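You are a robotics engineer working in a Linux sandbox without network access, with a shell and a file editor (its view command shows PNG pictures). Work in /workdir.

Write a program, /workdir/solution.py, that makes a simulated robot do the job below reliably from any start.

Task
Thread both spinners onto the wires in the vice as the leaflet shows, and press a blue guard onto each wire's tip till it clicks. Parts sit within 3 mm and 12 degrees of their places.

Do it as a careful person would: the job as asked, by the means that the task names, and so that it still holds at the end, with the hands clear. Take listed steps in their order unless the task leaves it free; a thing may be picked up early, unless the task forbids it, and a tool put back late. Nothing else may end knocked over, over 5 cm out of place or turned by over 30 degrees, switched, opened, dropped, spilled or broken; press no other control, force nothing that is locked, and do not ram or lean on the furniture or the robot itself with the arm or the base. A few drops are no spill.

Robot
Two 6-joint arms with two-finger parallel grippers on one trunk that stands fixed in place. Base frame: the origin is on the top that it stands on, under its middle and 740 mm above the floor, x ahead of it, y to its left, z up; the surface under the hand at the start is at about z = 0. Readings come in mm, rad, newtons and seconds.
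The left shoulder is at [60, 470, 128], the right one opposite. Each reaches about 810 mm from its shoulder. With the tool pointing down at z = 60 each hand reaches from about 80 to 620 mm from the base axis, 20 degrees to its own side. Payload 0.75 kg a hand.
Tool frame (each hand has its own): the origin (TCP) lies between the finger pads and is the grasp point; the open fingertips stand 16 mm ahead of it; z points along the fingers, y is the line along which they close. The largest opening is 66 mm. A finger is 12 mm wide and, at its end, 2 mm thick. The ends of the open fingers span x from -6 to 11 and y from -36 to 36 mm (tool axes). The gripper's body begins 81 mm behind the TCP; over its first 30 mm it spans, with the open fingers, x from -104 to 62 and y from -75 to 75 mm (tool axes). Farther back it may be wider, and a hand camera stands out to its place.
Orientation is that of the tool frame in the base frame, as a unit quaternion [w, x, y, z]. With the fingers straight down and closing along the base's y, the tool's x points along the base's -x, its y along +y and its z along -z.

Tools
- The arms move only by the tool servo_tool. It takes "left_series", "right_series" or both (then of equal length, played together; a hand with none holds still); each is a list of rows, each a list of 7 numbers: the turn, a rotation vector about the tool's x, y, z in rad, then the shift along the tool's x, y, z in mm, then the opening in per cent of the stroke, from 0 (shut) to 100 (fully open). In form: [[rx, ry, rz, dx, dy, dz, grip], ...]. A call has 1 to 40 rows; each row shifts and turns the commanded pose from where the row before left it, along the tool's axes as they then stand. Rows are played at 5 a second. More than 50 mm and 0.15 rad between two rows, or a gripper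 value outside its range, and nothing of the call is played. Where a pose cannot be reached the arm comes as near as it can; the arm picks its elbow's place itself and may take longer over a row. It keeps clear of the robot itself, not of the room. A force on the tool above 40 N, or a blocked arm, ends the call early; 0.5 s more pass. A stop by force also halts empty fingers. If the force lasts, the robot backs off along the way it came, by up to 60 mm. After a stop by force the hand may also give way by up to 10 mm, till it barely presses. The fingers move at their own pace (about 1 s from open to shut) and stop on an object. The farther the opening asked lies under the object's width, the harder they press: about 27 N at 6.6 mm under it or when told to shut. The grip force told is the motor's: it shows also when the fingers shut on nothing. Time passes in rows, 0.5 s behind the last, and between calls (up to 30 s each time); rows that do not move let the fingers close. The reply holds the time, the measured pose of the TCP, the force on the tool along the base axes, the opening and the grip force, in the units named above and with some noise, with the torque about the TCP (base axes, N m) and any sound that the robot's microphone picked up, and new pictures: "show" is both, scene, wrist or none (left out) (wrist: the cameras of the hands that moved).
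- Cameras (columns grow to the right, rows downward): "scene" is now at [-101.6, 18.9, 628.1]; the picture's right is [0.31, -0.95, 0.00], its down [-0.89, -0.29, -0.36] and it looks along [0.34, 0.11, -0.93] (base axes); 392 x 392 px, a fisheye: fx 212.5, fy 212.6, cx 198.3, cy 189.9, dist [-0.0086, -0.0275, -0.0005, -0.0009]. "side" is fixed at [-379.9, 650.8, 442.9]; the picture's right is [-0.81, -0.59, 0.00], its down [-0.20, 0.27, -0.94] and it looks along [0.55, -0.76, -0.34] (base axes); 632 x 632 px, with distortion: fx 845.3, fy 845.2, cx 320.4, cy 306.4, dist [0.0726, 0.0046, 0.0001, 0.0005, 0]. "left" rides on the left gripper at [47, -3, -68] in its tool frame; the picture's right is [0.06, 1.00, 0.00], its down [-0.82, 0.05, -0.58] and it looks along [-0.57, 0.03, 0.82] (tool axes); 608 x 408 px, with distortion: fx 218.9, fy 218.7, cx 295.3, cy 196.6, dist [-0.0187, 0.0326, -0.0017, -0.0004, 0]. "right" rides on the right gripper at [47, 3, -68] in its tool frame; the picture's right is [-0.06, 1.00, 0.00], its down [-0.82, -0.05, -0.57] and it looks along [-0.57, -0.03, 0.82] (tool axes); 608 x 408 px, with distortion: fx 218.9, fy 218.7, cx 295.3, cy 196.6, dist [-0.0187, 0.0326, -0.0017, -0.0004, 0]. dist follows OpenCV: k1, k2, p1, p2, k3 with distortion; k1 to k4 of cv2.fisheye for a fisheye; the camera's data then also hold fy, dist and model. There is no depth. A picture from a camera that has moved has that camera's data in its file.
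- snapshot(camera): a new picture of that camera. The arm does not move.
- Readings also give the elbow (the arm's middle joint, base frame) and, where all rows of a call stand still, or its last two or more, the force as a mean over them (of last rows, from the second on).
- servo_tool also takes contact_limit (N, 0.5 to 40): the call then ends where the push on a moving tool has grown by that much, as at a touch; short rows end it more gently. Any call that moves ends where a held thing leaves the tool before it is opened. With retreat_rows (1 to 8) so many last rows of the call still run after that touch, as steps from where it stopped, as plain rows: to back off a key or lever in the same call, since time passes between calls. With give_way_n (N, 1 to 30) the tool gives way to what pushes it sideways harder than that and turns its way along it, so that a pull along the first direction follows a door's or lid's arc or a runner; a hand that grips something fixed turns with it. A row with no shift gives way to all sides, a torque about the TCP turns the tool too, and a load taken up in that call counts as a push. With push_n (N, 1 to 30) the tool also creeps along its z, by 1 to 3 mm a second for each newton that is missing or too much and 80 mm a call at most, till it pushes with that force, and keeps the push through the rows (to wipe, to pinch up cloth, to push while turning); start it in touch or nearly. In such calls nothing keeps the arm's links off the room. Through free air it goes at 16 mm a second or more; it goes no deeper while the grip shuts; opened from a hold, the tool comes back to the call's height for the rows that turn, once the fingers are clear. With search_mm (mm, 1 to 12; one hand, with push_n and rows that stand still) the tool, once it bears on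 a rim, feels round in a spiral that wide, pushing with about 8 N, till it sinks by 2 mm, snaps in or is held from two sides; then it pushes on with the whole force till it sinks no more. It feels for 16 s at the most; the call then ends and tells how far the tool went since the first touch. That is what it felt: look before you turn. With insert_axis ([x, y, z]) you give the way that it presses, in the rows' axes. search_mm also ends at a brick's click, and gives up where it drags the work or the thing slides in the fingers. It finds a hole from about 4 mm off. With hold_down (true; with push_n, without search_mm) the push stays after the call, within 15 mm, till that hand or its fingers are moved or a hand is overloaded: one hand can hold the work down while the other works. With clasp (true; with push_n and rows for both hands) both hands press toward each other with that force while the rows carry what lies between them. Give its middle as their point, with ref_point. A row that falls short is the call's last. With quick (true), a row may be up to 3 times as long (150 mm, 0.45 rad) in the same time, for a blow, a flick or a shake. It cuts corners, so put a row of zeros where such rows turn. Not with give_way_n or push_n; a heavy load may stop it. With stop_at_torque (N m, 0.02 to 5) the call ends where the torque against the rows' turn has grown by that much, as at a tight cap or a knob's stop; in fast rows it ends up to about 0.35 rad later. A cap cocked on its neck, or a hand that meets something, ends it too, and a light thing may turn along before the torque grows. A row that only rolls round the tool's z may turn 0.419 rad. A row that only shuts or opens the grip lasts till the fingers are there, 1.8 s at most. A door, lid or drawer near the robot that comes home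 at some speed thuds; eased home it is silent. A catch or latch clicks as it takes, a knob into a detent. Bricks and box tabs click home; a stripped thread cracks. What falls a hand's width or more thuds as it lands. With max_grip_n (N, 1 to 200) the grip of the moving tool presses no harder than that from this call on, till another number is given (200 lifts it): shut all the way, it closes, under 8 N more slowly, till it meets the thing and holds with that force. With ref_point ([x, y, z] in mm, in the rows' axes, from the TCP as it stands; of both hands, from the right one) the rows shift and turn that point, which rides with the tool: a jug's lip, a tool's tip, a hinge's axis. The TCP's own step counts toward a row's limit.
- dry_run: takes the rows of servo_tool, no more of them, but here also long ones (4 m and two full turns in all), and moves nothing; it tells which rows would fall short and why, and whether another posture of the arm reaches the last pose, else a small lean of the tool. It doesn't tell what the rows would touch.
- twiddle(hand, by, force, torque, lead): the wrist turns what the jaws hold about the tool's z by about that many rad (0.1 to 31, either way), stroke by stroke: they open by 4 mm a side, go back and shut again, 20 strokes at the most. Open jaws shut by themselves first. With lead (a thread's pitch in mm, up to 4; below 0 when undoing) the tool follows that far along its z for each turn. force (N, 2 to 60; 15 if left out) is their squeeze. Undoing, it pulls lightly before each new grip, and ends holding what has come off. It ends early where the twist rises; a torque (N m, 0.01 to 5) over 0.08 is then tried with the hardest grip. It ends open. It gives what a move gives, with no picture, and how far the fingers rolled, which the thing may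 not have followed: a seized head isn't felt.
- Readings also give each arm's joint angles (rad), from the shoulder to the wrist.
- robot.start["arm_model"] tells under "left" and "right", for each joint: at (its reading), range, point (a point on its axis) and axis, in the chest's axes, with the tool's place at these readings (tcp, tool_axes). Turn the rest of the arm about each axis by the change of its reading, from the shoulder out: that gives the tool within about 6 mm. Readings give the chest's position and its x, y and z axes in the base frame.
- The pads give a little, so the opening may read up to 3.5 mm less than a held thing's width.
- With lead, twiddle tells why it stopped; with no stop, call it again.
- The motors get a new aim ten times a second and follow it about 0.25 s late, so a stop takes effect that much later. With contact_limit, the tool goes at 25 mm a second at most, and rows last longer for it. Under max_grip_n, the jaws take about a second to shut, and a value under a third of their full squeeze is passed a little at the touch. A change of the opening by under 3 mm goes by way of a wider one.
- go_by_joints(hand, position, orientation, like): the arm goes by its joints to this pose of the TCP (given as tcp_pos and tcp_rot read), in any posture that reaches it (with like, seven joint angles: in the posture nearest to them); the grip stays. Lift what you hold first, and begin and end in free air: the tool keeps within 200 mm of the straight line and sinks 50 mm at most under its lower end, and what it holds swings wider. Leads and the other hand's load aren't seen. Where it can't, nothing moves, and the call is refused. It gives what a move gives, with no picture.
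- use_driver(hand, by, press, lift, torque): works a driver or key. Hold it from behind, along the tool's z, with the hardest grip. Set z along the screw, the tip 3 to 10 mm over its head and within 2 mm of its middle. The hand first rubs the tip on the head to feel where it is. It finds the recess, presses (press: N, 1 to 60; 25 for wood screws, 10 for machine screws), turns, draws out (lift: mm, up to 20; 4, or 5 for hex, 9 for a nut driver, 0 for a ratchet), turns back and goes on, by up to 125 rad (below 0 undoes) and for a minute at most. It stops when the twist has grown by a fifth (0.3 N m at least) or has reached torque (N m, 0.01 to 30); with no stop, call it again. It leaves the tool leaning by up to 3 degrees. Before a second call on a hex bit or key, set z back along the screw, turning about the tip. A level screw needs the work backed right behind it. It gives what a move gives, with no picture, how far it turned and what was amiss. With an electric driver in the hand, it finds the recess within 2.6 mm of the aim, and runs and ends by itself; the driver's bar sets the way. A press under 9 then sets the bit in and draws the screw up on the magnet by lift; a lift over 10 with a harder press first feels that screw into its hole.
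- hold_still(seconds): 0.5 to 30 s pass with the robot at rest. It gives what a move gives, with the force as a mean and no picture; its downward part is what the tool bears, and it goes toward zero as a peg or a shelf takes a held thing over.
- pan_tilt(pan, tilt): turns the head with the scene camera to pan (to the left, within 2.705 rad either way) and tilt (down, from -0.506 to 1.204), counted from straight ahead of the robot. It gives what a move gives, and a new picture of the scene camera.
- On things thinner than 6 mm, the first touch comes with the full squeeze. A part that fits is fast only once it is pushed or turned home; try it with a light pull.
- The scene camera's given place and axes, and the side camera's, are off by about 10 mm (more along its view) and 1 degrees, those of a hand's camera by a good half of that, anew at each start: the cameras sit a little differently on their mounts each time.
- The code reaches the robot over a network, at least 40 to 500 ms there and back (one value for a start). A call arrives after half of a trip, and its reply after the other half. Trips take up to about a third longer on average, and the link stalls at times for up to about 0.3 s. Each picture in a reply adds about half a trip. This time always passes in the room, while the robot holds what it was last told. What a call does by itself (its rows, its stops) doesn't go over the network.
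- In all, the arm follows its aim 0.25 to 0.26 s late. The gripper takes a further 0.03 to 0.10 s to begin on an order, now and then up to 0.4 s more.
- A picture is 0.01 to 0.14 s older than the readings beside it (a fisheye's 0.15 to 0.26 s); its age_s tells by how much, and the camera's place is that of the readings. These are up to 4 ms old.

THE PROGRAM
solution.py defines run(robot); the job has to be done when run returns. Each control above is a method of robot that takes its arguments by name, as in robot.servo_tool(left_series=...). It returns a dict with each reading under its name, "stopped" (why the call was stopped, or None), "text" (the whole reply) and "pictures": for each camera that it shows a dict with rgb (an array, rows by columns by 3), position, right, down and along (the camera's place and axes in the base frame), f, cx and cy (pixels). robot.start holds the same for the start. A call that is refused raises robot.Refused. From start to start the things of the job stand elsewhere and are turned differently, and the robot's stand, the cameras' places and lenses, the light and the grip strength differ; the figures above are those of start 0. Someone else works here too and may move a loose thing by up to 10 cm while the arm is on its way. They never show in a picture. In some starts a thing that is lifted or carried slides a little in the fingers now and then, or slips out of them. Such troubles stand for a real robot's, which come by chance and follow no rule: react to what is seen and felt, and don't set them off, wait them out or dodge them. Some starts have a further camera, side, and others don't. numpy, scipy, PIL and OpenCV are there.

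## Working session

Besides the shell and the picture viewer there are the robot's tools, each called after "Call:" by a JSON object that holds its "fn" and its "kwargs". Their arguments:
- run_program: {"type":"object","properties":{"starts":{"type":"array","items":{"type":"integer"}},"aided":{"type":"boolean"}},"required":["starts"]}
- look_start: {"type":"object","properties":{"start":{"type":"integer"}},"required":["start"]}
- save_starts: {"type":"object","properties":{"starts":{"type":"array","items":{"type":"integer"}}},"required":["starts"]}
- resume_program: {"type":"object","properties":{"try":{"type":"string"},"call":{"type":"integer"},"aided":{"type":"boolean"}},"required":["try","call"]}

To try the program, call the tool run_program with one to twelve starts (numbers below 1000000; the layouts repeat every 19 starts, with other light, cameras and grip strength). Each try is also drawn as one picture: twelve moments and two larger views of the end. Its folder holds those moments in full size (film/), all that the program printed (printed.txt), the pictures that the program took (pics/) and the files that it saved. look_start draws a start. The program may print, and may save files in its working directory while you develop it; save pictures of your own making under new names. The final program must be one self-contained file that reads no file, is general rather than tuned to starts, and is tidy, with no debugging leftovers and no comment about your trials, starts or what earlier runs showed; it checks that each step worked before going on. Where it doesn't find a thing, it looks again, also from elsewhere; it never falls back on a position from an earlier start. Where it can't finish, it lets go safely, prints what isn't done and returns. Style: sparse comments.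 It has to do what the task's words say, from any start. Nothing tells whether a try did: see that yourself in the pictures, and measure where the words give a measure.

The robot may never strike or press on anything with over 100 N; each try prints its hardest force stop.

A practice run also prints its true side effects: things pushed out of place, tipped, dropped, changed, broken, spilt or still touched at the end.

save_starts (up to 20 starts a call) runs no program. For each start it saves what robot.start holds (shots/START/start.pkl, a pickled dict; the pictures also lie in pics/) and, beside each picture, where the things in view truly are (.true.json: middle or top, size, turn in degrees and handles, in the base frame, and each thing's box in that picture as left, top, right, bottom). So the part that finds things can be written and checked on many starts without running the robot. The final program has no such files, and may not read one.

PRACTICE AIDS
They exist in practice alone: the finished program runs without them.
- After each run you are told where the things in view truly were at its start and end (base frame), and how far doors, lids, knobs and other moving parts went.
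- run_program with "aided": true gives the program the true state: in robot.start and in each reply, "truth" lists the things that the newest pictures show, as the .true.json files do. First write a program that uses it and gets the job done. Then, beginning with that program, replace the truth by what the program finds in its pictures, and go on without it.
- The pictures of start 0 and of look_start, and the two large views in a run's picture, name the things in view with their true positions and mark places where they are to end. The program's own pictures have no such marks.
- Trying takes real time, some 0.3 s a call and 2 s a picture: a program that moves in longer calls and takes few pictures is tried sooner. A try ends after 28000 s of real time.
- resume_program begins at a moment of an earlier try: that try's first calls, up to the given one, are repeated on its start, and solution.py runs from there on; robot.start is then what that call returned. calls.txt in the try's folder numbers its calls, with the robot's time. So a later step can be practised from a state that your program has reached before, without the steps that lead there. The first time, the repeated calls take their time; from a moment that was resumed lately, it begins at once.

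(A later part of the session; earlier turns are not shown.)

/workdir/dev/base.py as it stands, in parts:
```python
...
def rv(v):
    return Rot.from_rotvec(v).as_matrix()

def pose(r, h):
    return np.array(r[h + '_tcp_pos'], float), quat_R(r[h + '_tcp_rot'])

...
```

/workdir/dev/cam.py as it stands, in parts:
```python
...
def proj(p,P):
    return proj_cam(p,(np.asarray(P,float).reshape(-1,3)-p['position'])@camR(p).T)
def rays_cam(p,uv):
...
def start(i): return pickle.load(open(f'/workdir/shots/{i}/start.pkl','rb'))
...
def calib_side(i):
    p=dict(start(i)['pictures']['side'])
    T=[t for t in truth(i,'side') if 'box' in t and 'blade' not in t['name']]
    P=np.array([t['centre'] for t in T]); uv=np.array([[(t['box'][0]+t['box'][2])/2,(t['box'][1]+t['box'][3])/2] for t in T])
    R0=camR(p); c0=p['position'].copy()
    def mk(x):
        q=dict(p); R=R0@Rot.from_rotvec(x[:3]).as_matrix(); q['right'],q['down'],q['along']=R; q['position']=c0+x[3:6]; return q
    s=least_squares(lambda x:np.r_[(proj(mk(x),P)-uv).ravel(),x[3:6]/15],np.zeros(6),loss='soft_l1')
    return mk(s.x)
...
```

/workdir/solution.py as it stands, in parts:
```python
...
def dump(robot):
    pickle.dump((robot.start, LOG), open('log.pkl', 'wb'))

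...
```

View /workdir/v/a.png

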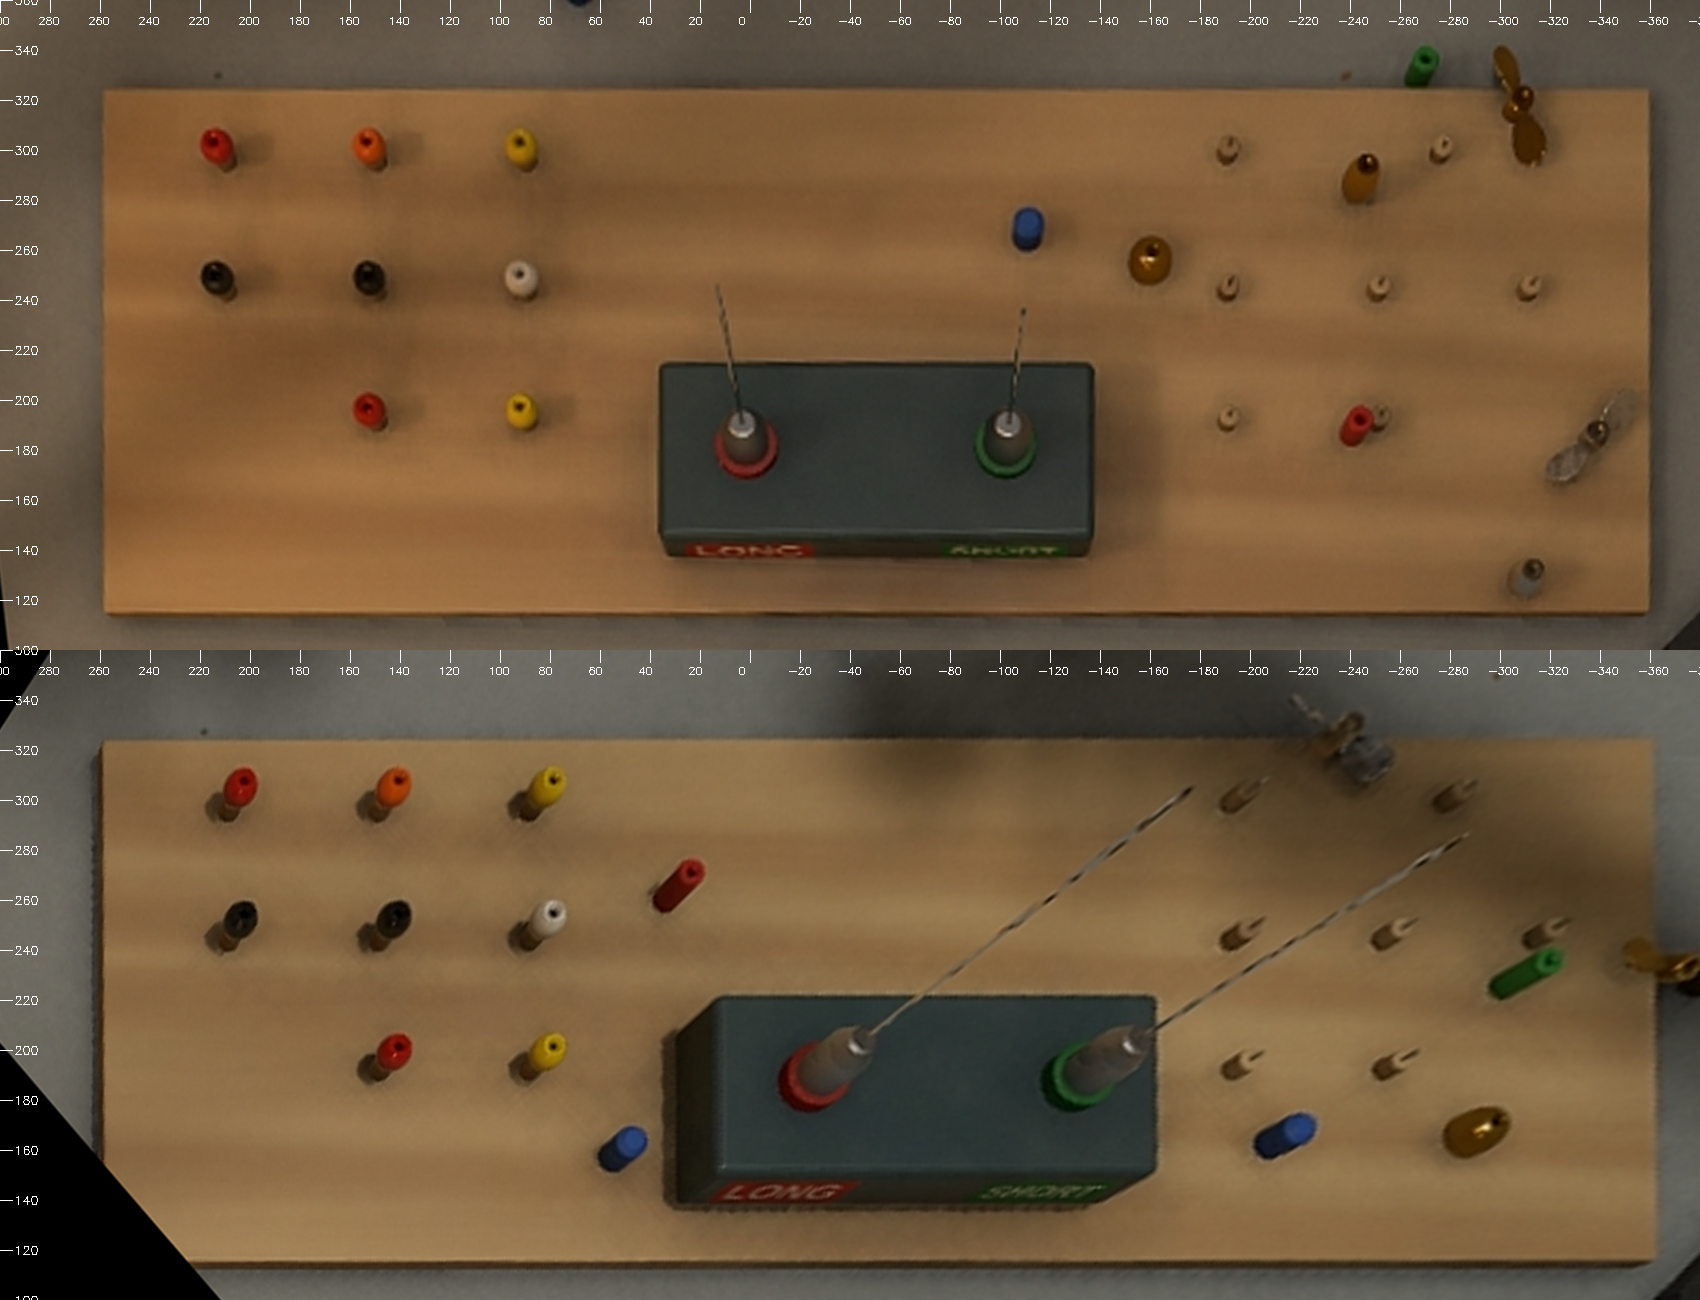

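```bash
cd /workdir
cat > /tmp/t.py <<'EOF'
import sys; sys.path.insert(0,'dev')
from cam import *
from base import quat_R, rv, pose
np.set_printoptions(suppress=True,precision=3,linewidth=200)
def fk(m,q):
    R=np.eye(3); t=np.zeros(3)
    for j in range(7):
        if j==2: continue
        a=np.array(m['axis'][j]); a=a/np.linalg.norm(a); p=np.array(m['point'][j])
        Rj=rv(a*(q[j]-m['at'][j])); t=t+R@(p-Rj@p); R=R@Rj
    return R@np.array(m['tcp'])+t+[0,0,128], R@np.array(m['tool_axes']).T
s,L=pickle.load(open('runs/004_start1/log.pkl','rb'))
for r in L[:3]+L[-9:]:
    h=r['hand']; p,R=fk(s['arm_model'][h],r[h+'_joint angles']); pm,Rm=pose(r,h)
    print(h,np.array(r[h+'_joint angles']),(p-pm).round(1),np.degrees(Rot.from_matrix(R@Rm.T).as_rotvec()).round(2))
for h in ('left','right'):
    m=s['arm_model'][h]
    print(h,'zero',fk(m,[0]*7))
    R=np.eye(3); t=np.zeros(3)
    for j in range(7):
        if j==2: continue
        a=np.array(m['axis'][j]); p=np.array(m['point'][j]); print(j,R@a,R@p+t)
        Rj=rv(a*(-m['at'][j])); t=t+R@(p-Rj@p); R=R@Rj
for i in range(19):
    s=start(i); o=[]
    for h in ('left','right'):
        p=s['pictures'][h]; pm,Rm=pose(s,h)
        g=p['rgb'].astype(float).max(2); 
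        o.append(str((Rm.T@(p['position']-pm)).round(1))+str((Rm.T@p['along']).round(3)))
    if i<3: print(i,*o)
ims=[]
for i in range(19):
    s=start(i)
    ims.append(np.hstack([s['pictures'][h]['rgb'][125:185,190:410,::-1] for h in ('left','right')]))
    cv2.putText(ims[-1],str(i),(200,12),0,.4,(255,255,255))
ims.append(ims[0]*0)
m=np.hstack([np.vstack(ims[:10]),np.vstack(ims[10:])]); cv2.imwrite('v/a.png',cv2.resize(m,None,fx=1.6,fy=1.6))
EOF
python3 /tmp/t.py
```

```text
left [ 0.731 -0.339  0.     1.808  0.002  1.669  0.733] [-0.4  0.3 -0.3] [0.12 0.11 0.03]
right [ 0.934 -0.168  0.     1.716  0.393  1.426  1.95 ] [-0.4 -0.2  0.2] [-0.02 -0.05 -0.03]
right [1.187 0.154 0.    1.461 0.347 1.279 2.171] [ 0.2 -0.3 -0.4] [-0.08  0.07 -0.05]
right [ 1.101 -0.086  0.     1.733  0.368  1.272  2.077] [-0.  -0.1 -0.4] [-0.06 -0.03  0.03]
right [ 0.799 -0.466  0.     2.438  0.469  1.087  1.637] [-0.1 -0.   0. ] [-0.03  0.01 -0.06]
right [ 0.794 -0.312  0.     2.587  0.585  0.819  1.438] [-0.1 -0.3 -0.2] [ 0.02  0.16 -0.15]
right [ 0.794 -0.469  0.     2.466  0.478  1.075  1.62 ] [0.2 0.3 0.3] [ 0.05 -0.04 -0.07]
right [ 0.976 -0.183  0.     2.475  0.593  0.726  1.597] [-0.1 -0.3 -0.4] [-0.15  0.09 -0.01]
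right [ 0.977 -0.33   0.     2.365  0.469  0.967  1.78 ] [ 0.1 -0.2 -0. ] [-0.03  0.04  0.05]
right [0.728 0.082 0.    1.904 0.478 1.11  1.571] [ 0.3  0.1 -0.1] [ 0.07  0.01 -0.04]
right [0.728 0.211 0.    1.99  0.545 0.913 1.436] [-0.5 -0.  -0.3] [-0.11  0.13  0.07]
right [0.728 0.072 0.    1.834 0.457 1.197 1.609] [-0.2  0.2 -0. ] [ 0.01 -0.03  0.03]
left zero (array([119.353, 469.986, 927.836]), array([[ 1.   ,  0.001, -0.001],
       [-0.001,  1.   , -0.   ],
       [ 0.001,  0.   ,  1.   ]]))
0 [ 0.  0. -1.] [ 60. 470. -48.]
1 [-0.  1.  0.] [ 60. 470.   0.]
3 [-0.  1.  0.] [119.48  469.999 300.052]
4 [ 0.  0. -1.] [119.503 470.056 500.087]
5 [0. 1. 0.] [119.463 469.975 600.088]
6 [-0.  0. -1.] [119.461 469.94  704.914]
right zero (array([ 119.523, -470.03 ,  927.818]), array([[ 1.   , -0.001, -0.001],
       [ 0.001,  1.   ,  0.   ],
       [ 0.001, -0.   ,  1.   ]]))
0 [0. 0. 1.] [  60. -470.  -48.]
1 [-0.  1.  0.] [  60. -470.    0.]
3 [-0.  1. -0.] [ 119.572 -469.954  300.074]
4 [ 0. -0.  1.] [ 119.611 -469.993  499.997]
5 [-0.  1.  0.] [ 119.633 -470.038  600.067]
6 [0. 0. 1.] [ 119.65  -469.961  704.794]
0 [ 47.1  -2.9 -68.6][-0.575  0.035  0.818] [ 46.5   2.5 -67.9][-0.573 -0.034  0.819]
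1 [ 47.1  -3.1 -68.8][-0.573  0.034  0.819] [ 47.7   2.7 -67.3][-0.573 -0.035  0.819]
2 [ 46.7  -2.3 -69. ][-0.574  0.032  0.818] [ 46.5   2.9 -67.9][-0.573 -0.036  0.819]
```

View /workdir/v/a.png

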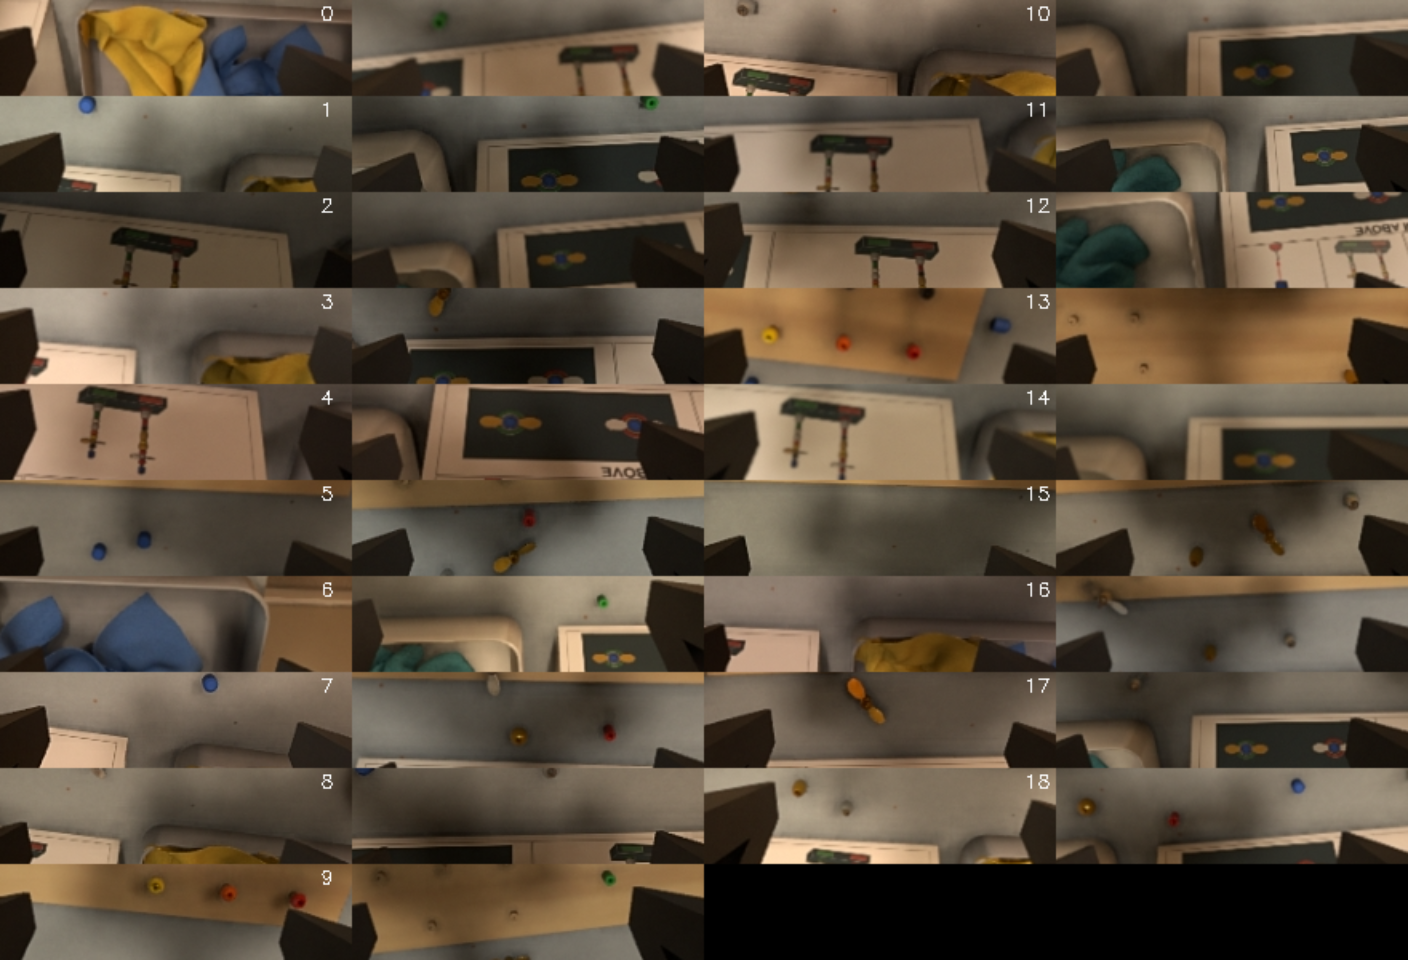

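```bash
cd /workdir
mkdir -p src; cat > src/a_geom.py <<'EOF'
"""Thread two fishing spinners on the wires of the vice and cap them with the blue guards."""
import cv2
import numpy as np
from scipy.optimize import least_squares
from scipy.spatial.transform import Rotation

EX, EY, EZ = np.eye(3)
DEG = np.pi / 180


def rot(v):
    return cv2.Rodrigues(np.asarray(v, float))[0]


def rotvec(R):
    return Rotation.from_matrix(R).as_rotvec()


def unit(v):
    v = np.asarray(v, float)
    return v / (np.linalg.norm(v, axis=-1, keepdims=True) + 1e-12)


def frame(R=np.eye(3), p=(0, 0, 0)):
    T = np.eye(4)
    T[:3, :3], T[:3, 3] = R, p
    return T


def inverse(T):
    return frame(T[:3, :3].T, -T[:3, :3].T @ T[:3, 3])


def carry(T, points):
    return np.asarray(points, float) @ T[:3, :3].T + T[:3, 3]


def nudge(T, d):
    """T shifted by d[:3] and turned about its own origin by d[3:], both in the outer axes."""
    return frame(rot(d[3:6]) @ T[:3, :3], T[:3, 3] + d[:3])


def gap(A, B):
    return np.r_[A[:3, 3] - B[:3, 3], rotvec(A[:3, :3] @ B[:3, :3].T)]


def tool_axes(heading, lean):
    """Tool pointing down with its camera toward `heading`; a positive lean lifts the camera's side."""
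    return rot(EZ * heading) @ rot(-EY * lean) @ np.diag([1.0, -1.0, -1.0])
EOF
cat > /tmp/t.py <<'EOF'
import sys,pickle; sys.path.insert(0,'dev')
exec(open('src/a_geom.py').read())
from base import pose
np.set_printoptions(suppress=True,precision=1,linewidth=200)
def chain(h,q):
    s=1 if h=='right' else -1
    P=np.array([[60,-470*s,128],[60,-470*s,128],[119.55,-470*s,428]]+[[119.55,-470*s,728]]*3,float)
    A=np.array([EZ*s,EY,EY,EZ*s,EY,EZ*s]); T=np.eye(4); pts=[];ax=[]
    for j in range(6):
        pts.append(carry(T,P[j])); ax.append(T[:3,:3]@A[j]); R=rot(A[j]*q[j]); T=T@frame(R,P[j]-R@P[j])
    T=T@frame(p=[119.55,-470*s,928]); ax=np.array(ax)
    return T,np.vstack([np.cross(ax,T[:3,3]-np.array(pts)).T,ax.T])
def ik(h,T,q):
    for _ in range(8):
        F,J=chain(h,q); q=q+np.linalg.solve(J,gap(T,F))
    return q
s,L=pickle.load(open('runs/004_start1/log.pkl','rb'))
prev=None
for r in L[1:]:
    h=r['hand']; q0=np.delete(r[h+'_joint angles'],2); pm,Rm=pose(r,h)
    F,J=chain(h,q0); W=np.array([1/.06]*3+[1/.0008]*3)
    q=q0+np.linalg.lstsq(np.vstack([J*W[:,None],np.eye(6)/.0004]),np.r_[gap(frame(Rm,pm),F)*W,np.zeros(6)],rcond=None)[0]
    qc=ik(h,frame(r['cmd'][1],r['cmd'][0]),q)
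    if prev is not None and (r['tag'][:2] in('do','ov','di') or r['tag'] in('ax0 1','ax0 -1','ax1 1','ax1 -1')): print(r['tag'],'dq',(q-prev)*1e3,'e',(qc-q)*1e3)
    prev=q
EOF
python3 /tmp/t.py | tr -s ' '
```

```text
over dq [ 254.1 320.9 -255.2 -45.8 -146.8 221. ] e [ -0.7 6.5 -21.1 7.8 2.2 5.7]
ax0 1 dq [ 0.1 0.5 -1.1 -0.1 0.5 0.1] e [ -3.5 4.1 -15.6 10.1 3.7 1.8]
ax0 1 dq [ 0.1 -0.1 -0.2 0. 0.8 0. ] e [ -5.8 5.5 -17.1 10.5 4.1 -0.3]
ax0 1 dq [-0.1 2.2 -6.2 0.2 4.8 0.2] e [ -8. 4.7 -12.7 10.9 0.6 -2.6]
ax0 1 dq [-1.9 4.6 -5. -0.3 1.5 -0.3] e [-8.4 1.4 -9.4 11.7 0.3 -4.4]
ax0 -1 dq [-0.9 0.1 -0.3 0.7 -0.2 -0.1] e [-5.3 -0.1 -7.3 10.5 -0.7 -2.2]
ax0 -1 dq [ 0.1 0.2 -0.8 -0.2 0.4 -0. ] e [-3.1 -1.6 -4.7 10.2 -2.4 -0.1]
ax0 -1 dq [-0. -0.3 0.8 0.1 -1.6 -0. ] e [-0.7 -2.6 -3.7 9.5 -2.1 2. ]
ax0 -1 dq [-0.1 0.2 -0.2 -0. -0.2 -0. ] e [ 1.6 -4.1 -1.7 9. -3.1 4. ]
ax0 -1 dq [ 1.2 -0.6 0.6 -0.3 -1.5 2.3] e [ 2.8 -4.8 -0.6 8.8 -2.8 3.8]
ax0 -1 dq [ 3.1 -0.3 0.1 -1.9 -1.3 1.3] e [ 1.9 -5.8 1.1 10.1 -2.7 4.6]
ax1 1 dq [ 1.2 0.3 -0.1 0.2 -0.1 2.1] e [ 0.7 -3. -3.4 9.5 -1.9 2. ]
ax1 1 dq [ 1.5 -0. -0.7 -1.8 1.3 2. ] e [ 0.1 0.3 -7. 11. -2.4 1.3]
ax1 1 dq [ 0.4 0.5 -0.9 0. 0.6 0.1] e [ 0.6 3. -10.5 10.6 -2.2 2.5]
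ax1 1 dq [ 0.7 3.5 -4.2 0.2 0.2 1. ] e [ 0.7 2.7 -10.7 10. -1.6 2.8]
ax1 -1 dq [ 0.1 0. -0.2 0.1 -0.1 0. ] e [-0.2 -0.5 -6.1 10.3 -2.2 1.5]
ax1 -1 dq [ 0.2 0.1 -0.6 -0.4 -0. -0. ] e [-1.3 -3.9 -1.1 11.1 -3. 0.2]
ax1 -1 dq [ 0.4 -0. -0.3 -0.4 -0.2 0.1] e [-2.6 -7.1 3.6 11.9 -3.5 -1.2]
ax1 -1 dq [-0. -0. 0.8 0.4 0. 0. ] e [ -3.5 -10.2 7.1 11.8 -4.3 -2.5]
ax1 -1 dq [ 0.1 -0.6 2.4 -0.1 -1.5 -0.1] e [ -4.5 -12.8 9.1 12.2 -3.6 -3.7]
ax1 -1 dq [-0.2 -0.7 4. -0.3 0.1 0.1] e [ -5.2 -15.3 9.3 12.8 -4.5 -5.2]
dither dq [ -0.2 0.1 -11.4 0.4 9.7 -0. ] e [-7.1 -2.6 -0.4 12.6 -3.2 -6.5]
dither dq [ 0.3 -0.9 16.5 -0.5 -10. -0.1] e [ -4.7 -10.5 1.6 13.5 -3.2 -7.2]
dither dq [ -0.5 6.1 -19.9 0.3 11.9 -0.1] e [-6.9 -7.9 3.1 12.8 -5.1 -6.3]
dither dq [ -0. -3.8 23.4 -0.4 -11.7 -1. ] e [ -4.1 -12.8 -1.8 13.5 -3.5 -6.2]
down dq [ 0.6 0.4 -0.7 0.1 -5.7 -0.1] e [ -4.7 -12.9 5.1 14.2 -3.9 -8.5]
down dq [-0.5 -0.4 0.3 0.1 -4.6 -0. ] e [ -4.2 -12.2 11.1 14.8 -5.5 -10.9]
down dq [-0.3 -0.5 7. 1.6 -5.8 -2.2] e [ -3.8 -11.3 10.3 13.9 -5.9 -11.1]
down dq [ 0.2 -0.3 2.3 0.3 -4.9 -3.5] e [ -4. -10.6 14.1 14.4 -7.1 -10.1]
down dq [-0.2 0.8 5. 1.5 -7.3 -1.4] e [ -3.8 -10.9 15.2 13.7 -5.9 -11.1]
down dq [ 0.1 -0.5 7.9 0.3 -5.5 -2. ] e [ -3.9 -9.8 13.3 14.1 -6.5 -11.5]
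down dq [ 0.2 -0.4 8.8 1.2 -8.8 -3.8] e [ -4.1 -8.9 10.4 13.7 -3.8 -10.2]
down dq [ 0.1 0.6 2. -0.1 -2.8 -1. ] e [ -4.2 -8.9 14.3 14.6 -7. -11.6]
over dq [ -92.7 -250.4 239.3 21. 43.5 -90.8] e [-10.9 -11. 6.8 13.6 4.2 -10.8]
over dq [-302. -379.4 705.3 100.5 -184.9 -440.3] e [-4.1 2.1 14.9 11. -7. -8.9]
over dq [ -4.4 153.5 148.5 115.8 -268.1 -199.3] e [ 0.4 20.6 11.8 14.4 -12.4 -10.5]
over dq [ -0.6 -156.5 -119.7 -107.1 256.6 182.3] e [ 0.9 5. -13.9 2.3 4.5 8.1]
over dq [ 182.1 284.8 8. 115.6 -349.6 -23. ] e [ 4.3 12.2 9.7 16.8 -2.5 -11.9]
over dq [ 1.3 -145.9 -109.7 -123.8 240.9 183.3] e [ 2.9 -3.1 -13.3 6.2 9.4 6.4]
over dq [-249.2 411.6 -460.4 8.4 143.6 -209.2] e [ -8. 12. -15.5 1.4 6.7 -7.9]
over dq [ -0.9 129. 85.2 67.1 -198.1 -135.1] e [ -7.1 9.2 12.1 8.2 -3.5 -11.6]
over dq [ 0.1 -138.6 -155.6 -88.1 284.6 173.1] e [ -7.2 -13.3 -6.9 3.3 6.5 1.7]
```

```bash
cd /workdir; cat > src/b_arm0.py <<'EOF'
def chain(h, q):
    s = 1 if h == 'right' else -1
    P = np.array([[60, -470 * s, 128]] * 2 + [[119.55, -470 * s, 428]] + [[119.55, -470 * s, 728]] * 3, float)
    A = np.array([EZ * s, EY, EY, EZ * s, EY, EZ * s]); T = np.eye(4); pts = []; ax = []
    for j in range(6):
        pts.append(carry(T, P[j])); ax.append(T[:3, :3] @ A[j]); R = rot(A[j] * q[j]); T = T @ frame(R, P[j] - R @ P[j])
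    T = T @ frame(p=[119.55, -470 * s, 928]); ax = np.array(ax)
    return T, np.vstack([np.cross(ax, T[:3, 3] - np.array(pts)).T, ax.T])
def ik(h, T, q):
    for _ in range(30):
        F, J = chain(h, q); d = np.linalg.solve(J, gap(T, F)); q = q + d * min(1, .3 / (np.abs(d).max() + 1e-9))
    return q
def readT(r, h):
    q = r[h + '_tcp_rot']
    return frame(Rotation.from_quat([*q[1:], q[0]]).as_matrix(), r[h + '_tcp_pos'])
def readq(r, h):
    q0 = np.delete(r[h + '_joint angles'], 2); F, J = chain(h, q0); W = np.array([1 / .06] * 3 + [1 / .0008] * 3)
    return q0 + np.linalg.lstsq(np.vstack([J * W[:, None], np.eye(6) / .0004]), np.r_[gap(readT(r, h), F) * W, np.zeros(6)], rcond=None)[0]
EOF
cat > dev/e3.py <<'EOF'
import pickle
np.set_printoptions(suppress=True, precision=1, linewidth=200)
LOG = []
class A:
    def __init__(s, robot, h):
        s.robot, s.h = robot, h; s.q = readq(robot.start, h)
    def jump(s, T):
        s.qc = ik(s.h, T, s.q); x, y, z, w = Rotation.from_matrix(T[:3, :3]).as_quat()
        r = s.robot.go_by_joints(hand=s.h, position=T[:3, 3].tolist(), orientation=[w, x, y, z], like=np.insert(s.qc, 2, 0).tolist())
        s.note(r, 'jump'); return r
    def play(s, qs, tag, **kw):
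        rows = []; T = chain(s.h, s.qc)[0]
        for q in qs:
            U = chain(s.h, q)[0]; D = inverse(T) @ U; rows.append([*rotvec(D[:3, :3]).tolist(), *D[:3, 3].tolist(), 100]); T = U
        r = s.robot.servo_tool(**{s.h + '_series': rows}, **kw); s.qc = qs[-1]
        s.note(r, tag); return r
    def note(s, r, tag):
        q = readq(r, s.h)
        print(tag, s.h, r['t'], 'dq', (q - s.q) * 1e3, 'e', (s.qc - q) * 1e3, r[s.h + '_wrist_force'], r['stopped'] or '')
        LOG.append(dict(r, tag=tag, hand=s.h, qc=s.qc, q=q)); s.q = q
def run(robot):
    L, R = A(robot, 'left'), A(robot, 'right')
    L.jump(frame(tool_axes(np.pi, 0), [250, 300, 260]))
    for a, T in ((R, frame(tool_axes(np.pi, 0), [170, -20, 240])), (R, frame(tool_axes(np.pi, 0), [200, -280, 100])),
                 (L, frame(tool_axes(np.pi / 2, -.45), [170, -90, 250]))):
        r = a.jump(T)
        if a is L: print(r['text'])
        q0 = a.qc.copy()
        for sg in (np.array([1, 1, -1, 1, 1, 1]), np.array([1, 1, 1, -1, -1, 1])):
            for k in (30, 35, 37, 38, 39, 40, 40, 20, -30, -35, -37, -38, -39, -40, -40, 0):
                a.play([q0 + sg * k * 1e-3 * np.array([.6, .7, 1, 1, 1, 1])] * 2, f'k{k}')
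    pickle.dump((robot.start, LOG), open('log.pkl', 'wb'))
EOF
cat src/a_geom.py src/b_arm0.py dev/e3.py > solution.py
```

```text
(no output)
```

Call:
{"fn": "run_program", "kwargs": {"starts": [1,20]}}

```text
start 1: the program ran to its end; ended at 108 s after 100 calls; force stops 0; side effects: none; picture: runs/005_start1/film.png
truly, at the start (base frame, mm): red sleeve middle [362.0, -34.0, 9.0], turned 34.0 degrees; black bead middle [243.0, 149.0, 22.0], turned -90.0 degrees; brass spinner body middle [94.0, -185.0, 13.0], turned 148.0 degrees; yellow bead middle [295.0, 89.0, 22.0], turned -90.0 degrees; brass bell weight middle [345.0, -243.0, 7.0], turned 166.0 degrees; red bead middle [191.0, 149.0, 22.0], turned -90.0 degrees; silver twin blade middle [145.0, -207.0, 15.0], turned 34.0 degrees; red bead middle [295.0, 209.0, 22.0], turned -90.0 degrees; green sleeve middle [396.0, -130.0, 9.0], turned 96.0 degrees; white bead middle [243.0, 89.0, 22.0], turned -90.0 degrees; silver spinner body middle [153.0, -259.0, 19.0], turned 54.0 degrees; orange bead middle [295.0, 149.0, 22.0], turned -90.0 degrees; yellow bead middle [191.0, 89.0, 22.0], turned -90.0 degrees; brass twin blade middle [142.0, -325.0, 15.0], turned 152.0 degrees; black bead middle [243.0, 209.0, 22.0], turned -90.0 degrees; blue tip guard middle [290.0, -158.0, 17.0], turned 85.0 degrees
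truly, at the end (base frame, mm): red sleeve middle [362.0, -34.0, 9.0], turned 34.0 degrees; black bead middle [243.0, 149.0, 22.0], turned -90.0 degrees; brass spinner body middle [94.0, -185.0, 13.0], turned 148.0 degrees; yellow bead middle [295.0, 89.0, 22.0], turned -90.0 degrees; brass bell weight middle [345.0, -243.0, 7.0], turned 166.0 degrees; red bead middle [191.0, 149.0, 22.0], turned -90.0 degrees; silver twin blade middle [145.0, -207.0, 15.0], turned 34.0 degrees; red bead middle [295.0, 209.0, 22.0], turned -90.0 degrees; green sleeve middle [396.0, -130.0, 9.0], turned 96.0 degrees; white bead middle [243.0, 89.0, 22.0], turned -90.0 degrees; silver spinner body middle [153.0, -259.0, 19.0], turned 54.0 degrees; orange bead middle [295.0, 149.0, 22.0], turned -90.0 degrees; yellow bead middle [191.0, 89.0, 22.0], turned -90.0 degrees; brass twin blade middle [142.0, -325.0, 15.0], turned 152.0 degrees; black bead middle [243.0, 209.0, 22.0], turned -90.0 degrees; blue tip guard middle [290.0, -158.0, 17.0], turned 85.0 degrees
0.1  -3.8   6.8  -2.4 -10.7  -1.2] e [ -3.1 -34.2  -4.1  -1.6  -0.2  -5.7] [1.7, -11.1, 2.7] 
k-37 left 86.0 dq [-1.2 -4.4  8.9 -1.3 -4.9 -1.8] e [ -3.1 -31.1 -11.   -2.3   2.6  -5.9] [3.5, -11.0, 3.3] 
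k-38 left 87.1 dq [-0.1 -4.5  5.1 -0.  -0.2 -0. ] e [ -3.6 -27.4 -15.1  -3.3   1.8  -6.9] [2.1, -10.9, 3.9] 
k-39 left 88.1 dq [-0.4  0.1  0.2 -7.3 -0.2 -0.1] e [ -3.8 -28.1 -14.2   3.    1.   -7.8] [2.4, -9.5, 1.5] 
k-40 left 89.2 dq [ 0.  -0.3 -0.  -0.3  0.3 -2.2] e [ -4.5 -28.5 -13.2   2.3  -0.3  -6.6] [0.9, -5.4, 1.0] 
k-40 left 90.2 dq [-0.2 -0.3 -0.  -0.   0.2 -0. ] e [ -4.3 -28.2 -13.2   2.3  -0.4  -6.6] [0.6, -4.9, 0.5] 
k0 left 91.2 dq [ 17.8   4.9 -27.6  37.4  34.3  30.1] e [  1.9  -5.1 -25.5   5.    5.2   3.3] [-2.0, 9.2, -4.3] 
k30 left 92.3 dq [ 15.4  21.8  13.7 -21.1 -27.5  28.2] e [ 4.6 -5.9 -9.2 -3.9  2.8  5.1] [-0.6, 0.7, 0.7] 
k35 left 93.3 dq [ 4.8  4.9  0.9 -8.9 -2.2  5. ] e [ 2.8 -7.3 -5.1  0.   0.   5.1] [0.3, 0.5, 1.8] 
k37 left 94.4 dq [-0.4  0.8  4.3  0.3 -2.9 -0. ] e [ 4.3 -6.7 -7.5 -2.3  1.   7.1] [1.1, -1.3, 2.8] 
k38 left 95.4 dq [ 0.   5.7  0.2 -3.1  3.4  0. ] e [  4.9 -11.7  -6.6  -0.2  -3.4   8.1] [-1.0, 6.0, -1.9] 
k39 left 96.5 dq [ 0.   0.2 -0.1 -0.  -2.5  0.2] e [  5.5 -11.2  -5.5  -1.2  -1.9   8.9] [0.0, -1.4, 1.4] 
k40 left 97.5 dq [ 0.3  0.6  3.1 -0.2 -2.8  0. ] e [  5.8 -11.1  -7.6  -2.   -0.1   9.9] [0.8, -2.4, 1.4] 
k40 left 98.6 dq [ 0.2 -0.5  1.8 -0.  -1.5  0. ] e [  5.6 -10.6  -9.4  -1.9   1.4   9.9] [1.0, -2.6, 2.5] 
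k20 left 99.6 dq [ -2.    0.  -12.6  16.7  24.1  -7.1] e [ -4.4 -24.6 -16.8   1.3  -2.7  -3.1] [-1.6, 4.3, -3.6] 
k-30 left 100.7 dq [-30.  -22.4 -53.7  44.6  50.7 -50.9] e [ -4.3 -37.1 -13.    6.8  -3.4  -2.2] [-1.6, -0.4, -3.2] 
k-35 left 101.7 dq [ -0.2  -5.7 -10.2   2.9   2.1  -0.3] e [ -7.1 -34.9  -7.8   8.9  -0.5  -6.9] [2.0, -7.3, 1.8] 
k-37 left 102.8 dq [-0.2 -0.3 -0.2  0.1 -0.3 -0. ] e [ -8.2 -36.   -9.5  10.8   1.8  -8.8] [0.7, -5.1, -0.4] 
k-38 left 103.8 dq [-0.7 -1.1 -0.1  0.4  3.4  0.4] e [ -8.  -35.6 -10.4  11.4  -0.6 -10.3] [0.8, -4.0, -1.3] 
k-39 left 104.8 dq [ -5.9  -4.2   0.5  12.4  -1.2 -10.5] e [ -2.7 -32.1 -12.    0.    1.6  -0.7] [0.8, -8.1, 2.6] 
k-40 left 105.9 dq [-0.1 -0.1 -0.7  0.   1.3  0. ] e [ -3.2 -32.7 -12.3   1.    1.3  -1.8] [-0.1, -3.4, -0.2] 
k-40 left 106.9 dq [-0.  -0.5 -0.1  0.   0.2  0. ] e [ -3.2 -32.2 -12.2   1.    1.1  -1.8] [0.5, -2.6, -1.0] 
k0 left 108.0 dq [ 18.    5.8  27.6 -38.6 -30.2  33.2] e [  2.9 -10.    0.2  -0.4  -8.7   5. ] [0.9, 0.7, 2.5]

start 20: the program ran to its end; ended at 120 s after 100 calls; force stops 0; side effects: none; picture: runs/005_start20/film.png
truly, at the start (base frame, mm): red sleeve middle [362.0, -34.0, 9.0], turned 34.0 degrees; black bead middle [243.0, 149.0, 22.0], turned -90.0 degrees; brass spinner body middle [94.0, -185.0, 13.0], turned 148.0 degrees; yellow bead middle [295.0, 89.0, 22.0], turned -90.0 degrees; brass bell weight middle [345.0, -243.0, 7.0], turned 166.0 degrees; red bead middle [191.0, 149.0, 22.0], turned -90.0 degrees; silver twin blade middle [145.0, -207.0, 15.0], turned 34.0 degrees; red bead middle [295.0, 209.0, 22.0], turned -90.0 degrees; green sleeve middle [396.0, -130.0, 9.0], turned 96.0 degrees; white bead middle [243.0, 89.0, 22.0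], turned -90.0 degrees; silver spinner body middle [153.0, -259.0, 19.0], turned 54.0 degrees; orange bead middle [295.0, 149.0, 22.0], turned -90.0 degrees; yellow bead middle [191.0, 89.0, 22.0], turned -90.0 degrees; brass twin blade middle [142.0, -325.0, 15.0], turned 152.0 degrees; black bead middle [243.0, 209.0, 22.0], turned -90.0 degrees; blue tip guard middle [290.0, -158.0, 17.0], turned 85.0 degrees
truly, at the end (base frame, mm): red sleeve middle [362.0, -34.0, 9.0], turned 34.0 degrees; black bead middle [243.0, 149.0, 22.0], turned -90.0 degrees; brass spinner body middle [94.0, -185.0, 13.0], turned 148.0 degrees; yellow bead middle [295.0, 89.0, 22.0], turned -90.0 degrees; brass bell weight middle [345.0, -243.0, 7.0], turned 166.0 degrees; red bead middle [191.0, 149.0, 22.0], turned -90.0 degrees; silver twin blade middle [145.0, -207.0, 15.0], turned 34.0 degrees; red bead middle [295.0, 209.0, 22.0], turned -90.0 degrees; green sleeve middle [396.0, -130.0, 9.0], turned 96.0 degrees; white bead middle [243.0, 89.0, 22.0], turned -90.0 degrees; silver spinner body middle [153.0, -259.0, 19.0], turned 54.0 degrees; orange bead middle [295.0, 149.0, 22.0], turned -90.0 degrees; yellow bead middle [191.0, 89.0, 22.0], turned -90.0 degrees; brass twin blade middle [142.0, -325.0, 15.0], turned 152.0 degrees; black bead middle [243.0, 209.0, 22.0], turned -90.0 degrees; blue tip guard middle [290.0, -158.0, 17.0], turned 85.0 degrees
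 left 94.0 dq [-0.2 -0.6  0.7 -0.5  0.1 -5.2] e [ -0.8 -33.9  -4.5  -6.4  -4.8  -3.7] [0.1, -4.9, -0.1] 
k-37 left 95.2 dq [ -0.1  -1.2   0.6 -13.1  -2.9   0.1] e [ -1.9 -34.1  -3.1   4.8  -3.9  -5.7] [2.3, -10.6, 2.6] 
k-38 left 96.4 dq [-0.1 -0.1 -0.3 -0.1 -0.4  0.2] e [ -2.4 -34.7  -1.8   3.9  -4.5  -7. ] [2.7, -10.7, 3.8] 
k-39 left 97.5 dq [-0.  -0.9  1.3 -0.  -1.2 -0. ] e [ -3.  -34.5  -2.1   2.9  -4.3  -8. ] [2.1, -7.8, 2.2] 
k-40 left 98.7 dq [-0.  -0.2  0.1 -0.   0.2 -0. ] e [ -3.5 -34.9  -1.1   2.   -5.5  -8.9] [1.2, -7.2, 1.9] 
k-40 left 99.8 dq [ 0.1 -1.   1.2  0.  -0.2  0. ] e [ -3.6 -33.9  -2.4   1.9  -5.2  -9. ] [1.4, -6.6, 2.0] 
k0 left 101.0 dq [ 20.6   2.8 -23.7  36.9  34.9  28.2] e [ -0.2  -8.7 -18.7   5.   -0.1   2.9] [-1.9, 9.1, -3.9] 
k30 left 102.1 dq [ 16.   22.8   9.3 -26.4 -21.6  30.9] e [  1.7 -10.5   2.1   1.4  -8.5   1.9] [0.2, -1.0, 2.4] 
k35 left 103.3 dq [  0.6  -0.   16.4   0.1 -15.7  -0.1] e [ 4.2 -7.  -9.3 -3.7  2.1  7. ] [-0.1, -0.1, 3.5] 
k37 left 104.5 dq [ 0.8  3.3  0.6 -1.5  0.6  0.4] e [ 4.5 -8.9 -7.9 -4.2 -0.5  8.6] [0.1, 3.1, 0.9] 
k38 left 105.6 dq [ 0.1  0.1  0.7  0.1 -0.4  0. ] e [ 5.  -8.3 -7.6 -5.2 -1.1  9.6] [0.1, 3.0, 0.9] 
k39 left 106.8 dq [-0.3  0.8  0.1 -0.1 -0.3 -0.1] e [ 5.9 -8.3 -6.7 -6.2 -1.8 10.6] [-0.2, -0.5, 1.9] 
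k40 left 108.0 dq [ 0.3  0.4  0.3 -0.  -1.  -0.2] e [ 6.2 -8.1 -6.  -7.1 -1.8 11.9] [0.5, -2.0, 3.1] 
k40 left 109.1 dq [-0.2  0.2  0.3  0.   0.1  0.2] e [ 6.4 -8.3 -6.3 -7.1 -2.  11.6] [0.7, -0.8, 2.2] 
k20 left 110.3 dq [ -0.2   0.1 -11.6  10.4  20.4  -5.9] e [ -5.4 -22.4 -14.7   2.5  -2.4  -2.4] [-1.9, 5.3, -2.9] 
k-30 left 111.4 dq [-31.5 -22.7 -48.   43.7  49.8 -44.4] e [ -3.8 -34.7 -16.7   8.8  -2.2  -8.1] [-0.3, -0.6, -3.6] 
k-35 left 112.6 dq [-1.8 -8.4  0.6  8.7 -4.1 -9.3] e [ -5.  -29.9 -22.3   5.2   6.9  -3.7] [-0.6, -1.6, -2.0] 
k-37 left 113.8 dq [-1.2 -0.3 -5.5 -0.1  6.8 -0.1] e [ -5.  -31.  -18.7   7.3   2.   -5.7] [0.2, -0.2, -2.2] 
k-38 left 115.0 dq [-0.8 -0.3 -0.6 -0.   1.5 -1.7] e [ -4.9 -31.4 -19.2   8.3   1.5  -5. ] [-0.6, -1.0, -3.0] 
k-39 left 116.1 dq [-0.1 -0.8 -4.   0.3  3.4  0.2] e [ -5.4 -31.3 -16.1   9.   -0.9  -6.1] [-1.1, 0.8, -3.4] 
k-40 left 117.3 dq [-0.1 -0.  -1.4  0.   1.6  0. ] e [ -5.9 -32.  -15.7  10.   -1.5  -7.2] [-1.4, 1.3, -3.3] 
k-40 left 118.5 dq [-0.2 -0.8 -1.  -0.2  1.1 -0.3] e [ -5.7 -31.2 -14.7  10.1  -2.5  -6.9] [-1.2, 2.0, -2.8] 
k0 left 119.7 dq [ 13.9   3.3  31.2 -30.1 -41.9  26.1] e [ 4.4 -6.5 -6.   0.2 -0.6  7. ] [1.3, -1.5, 2.6]
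```

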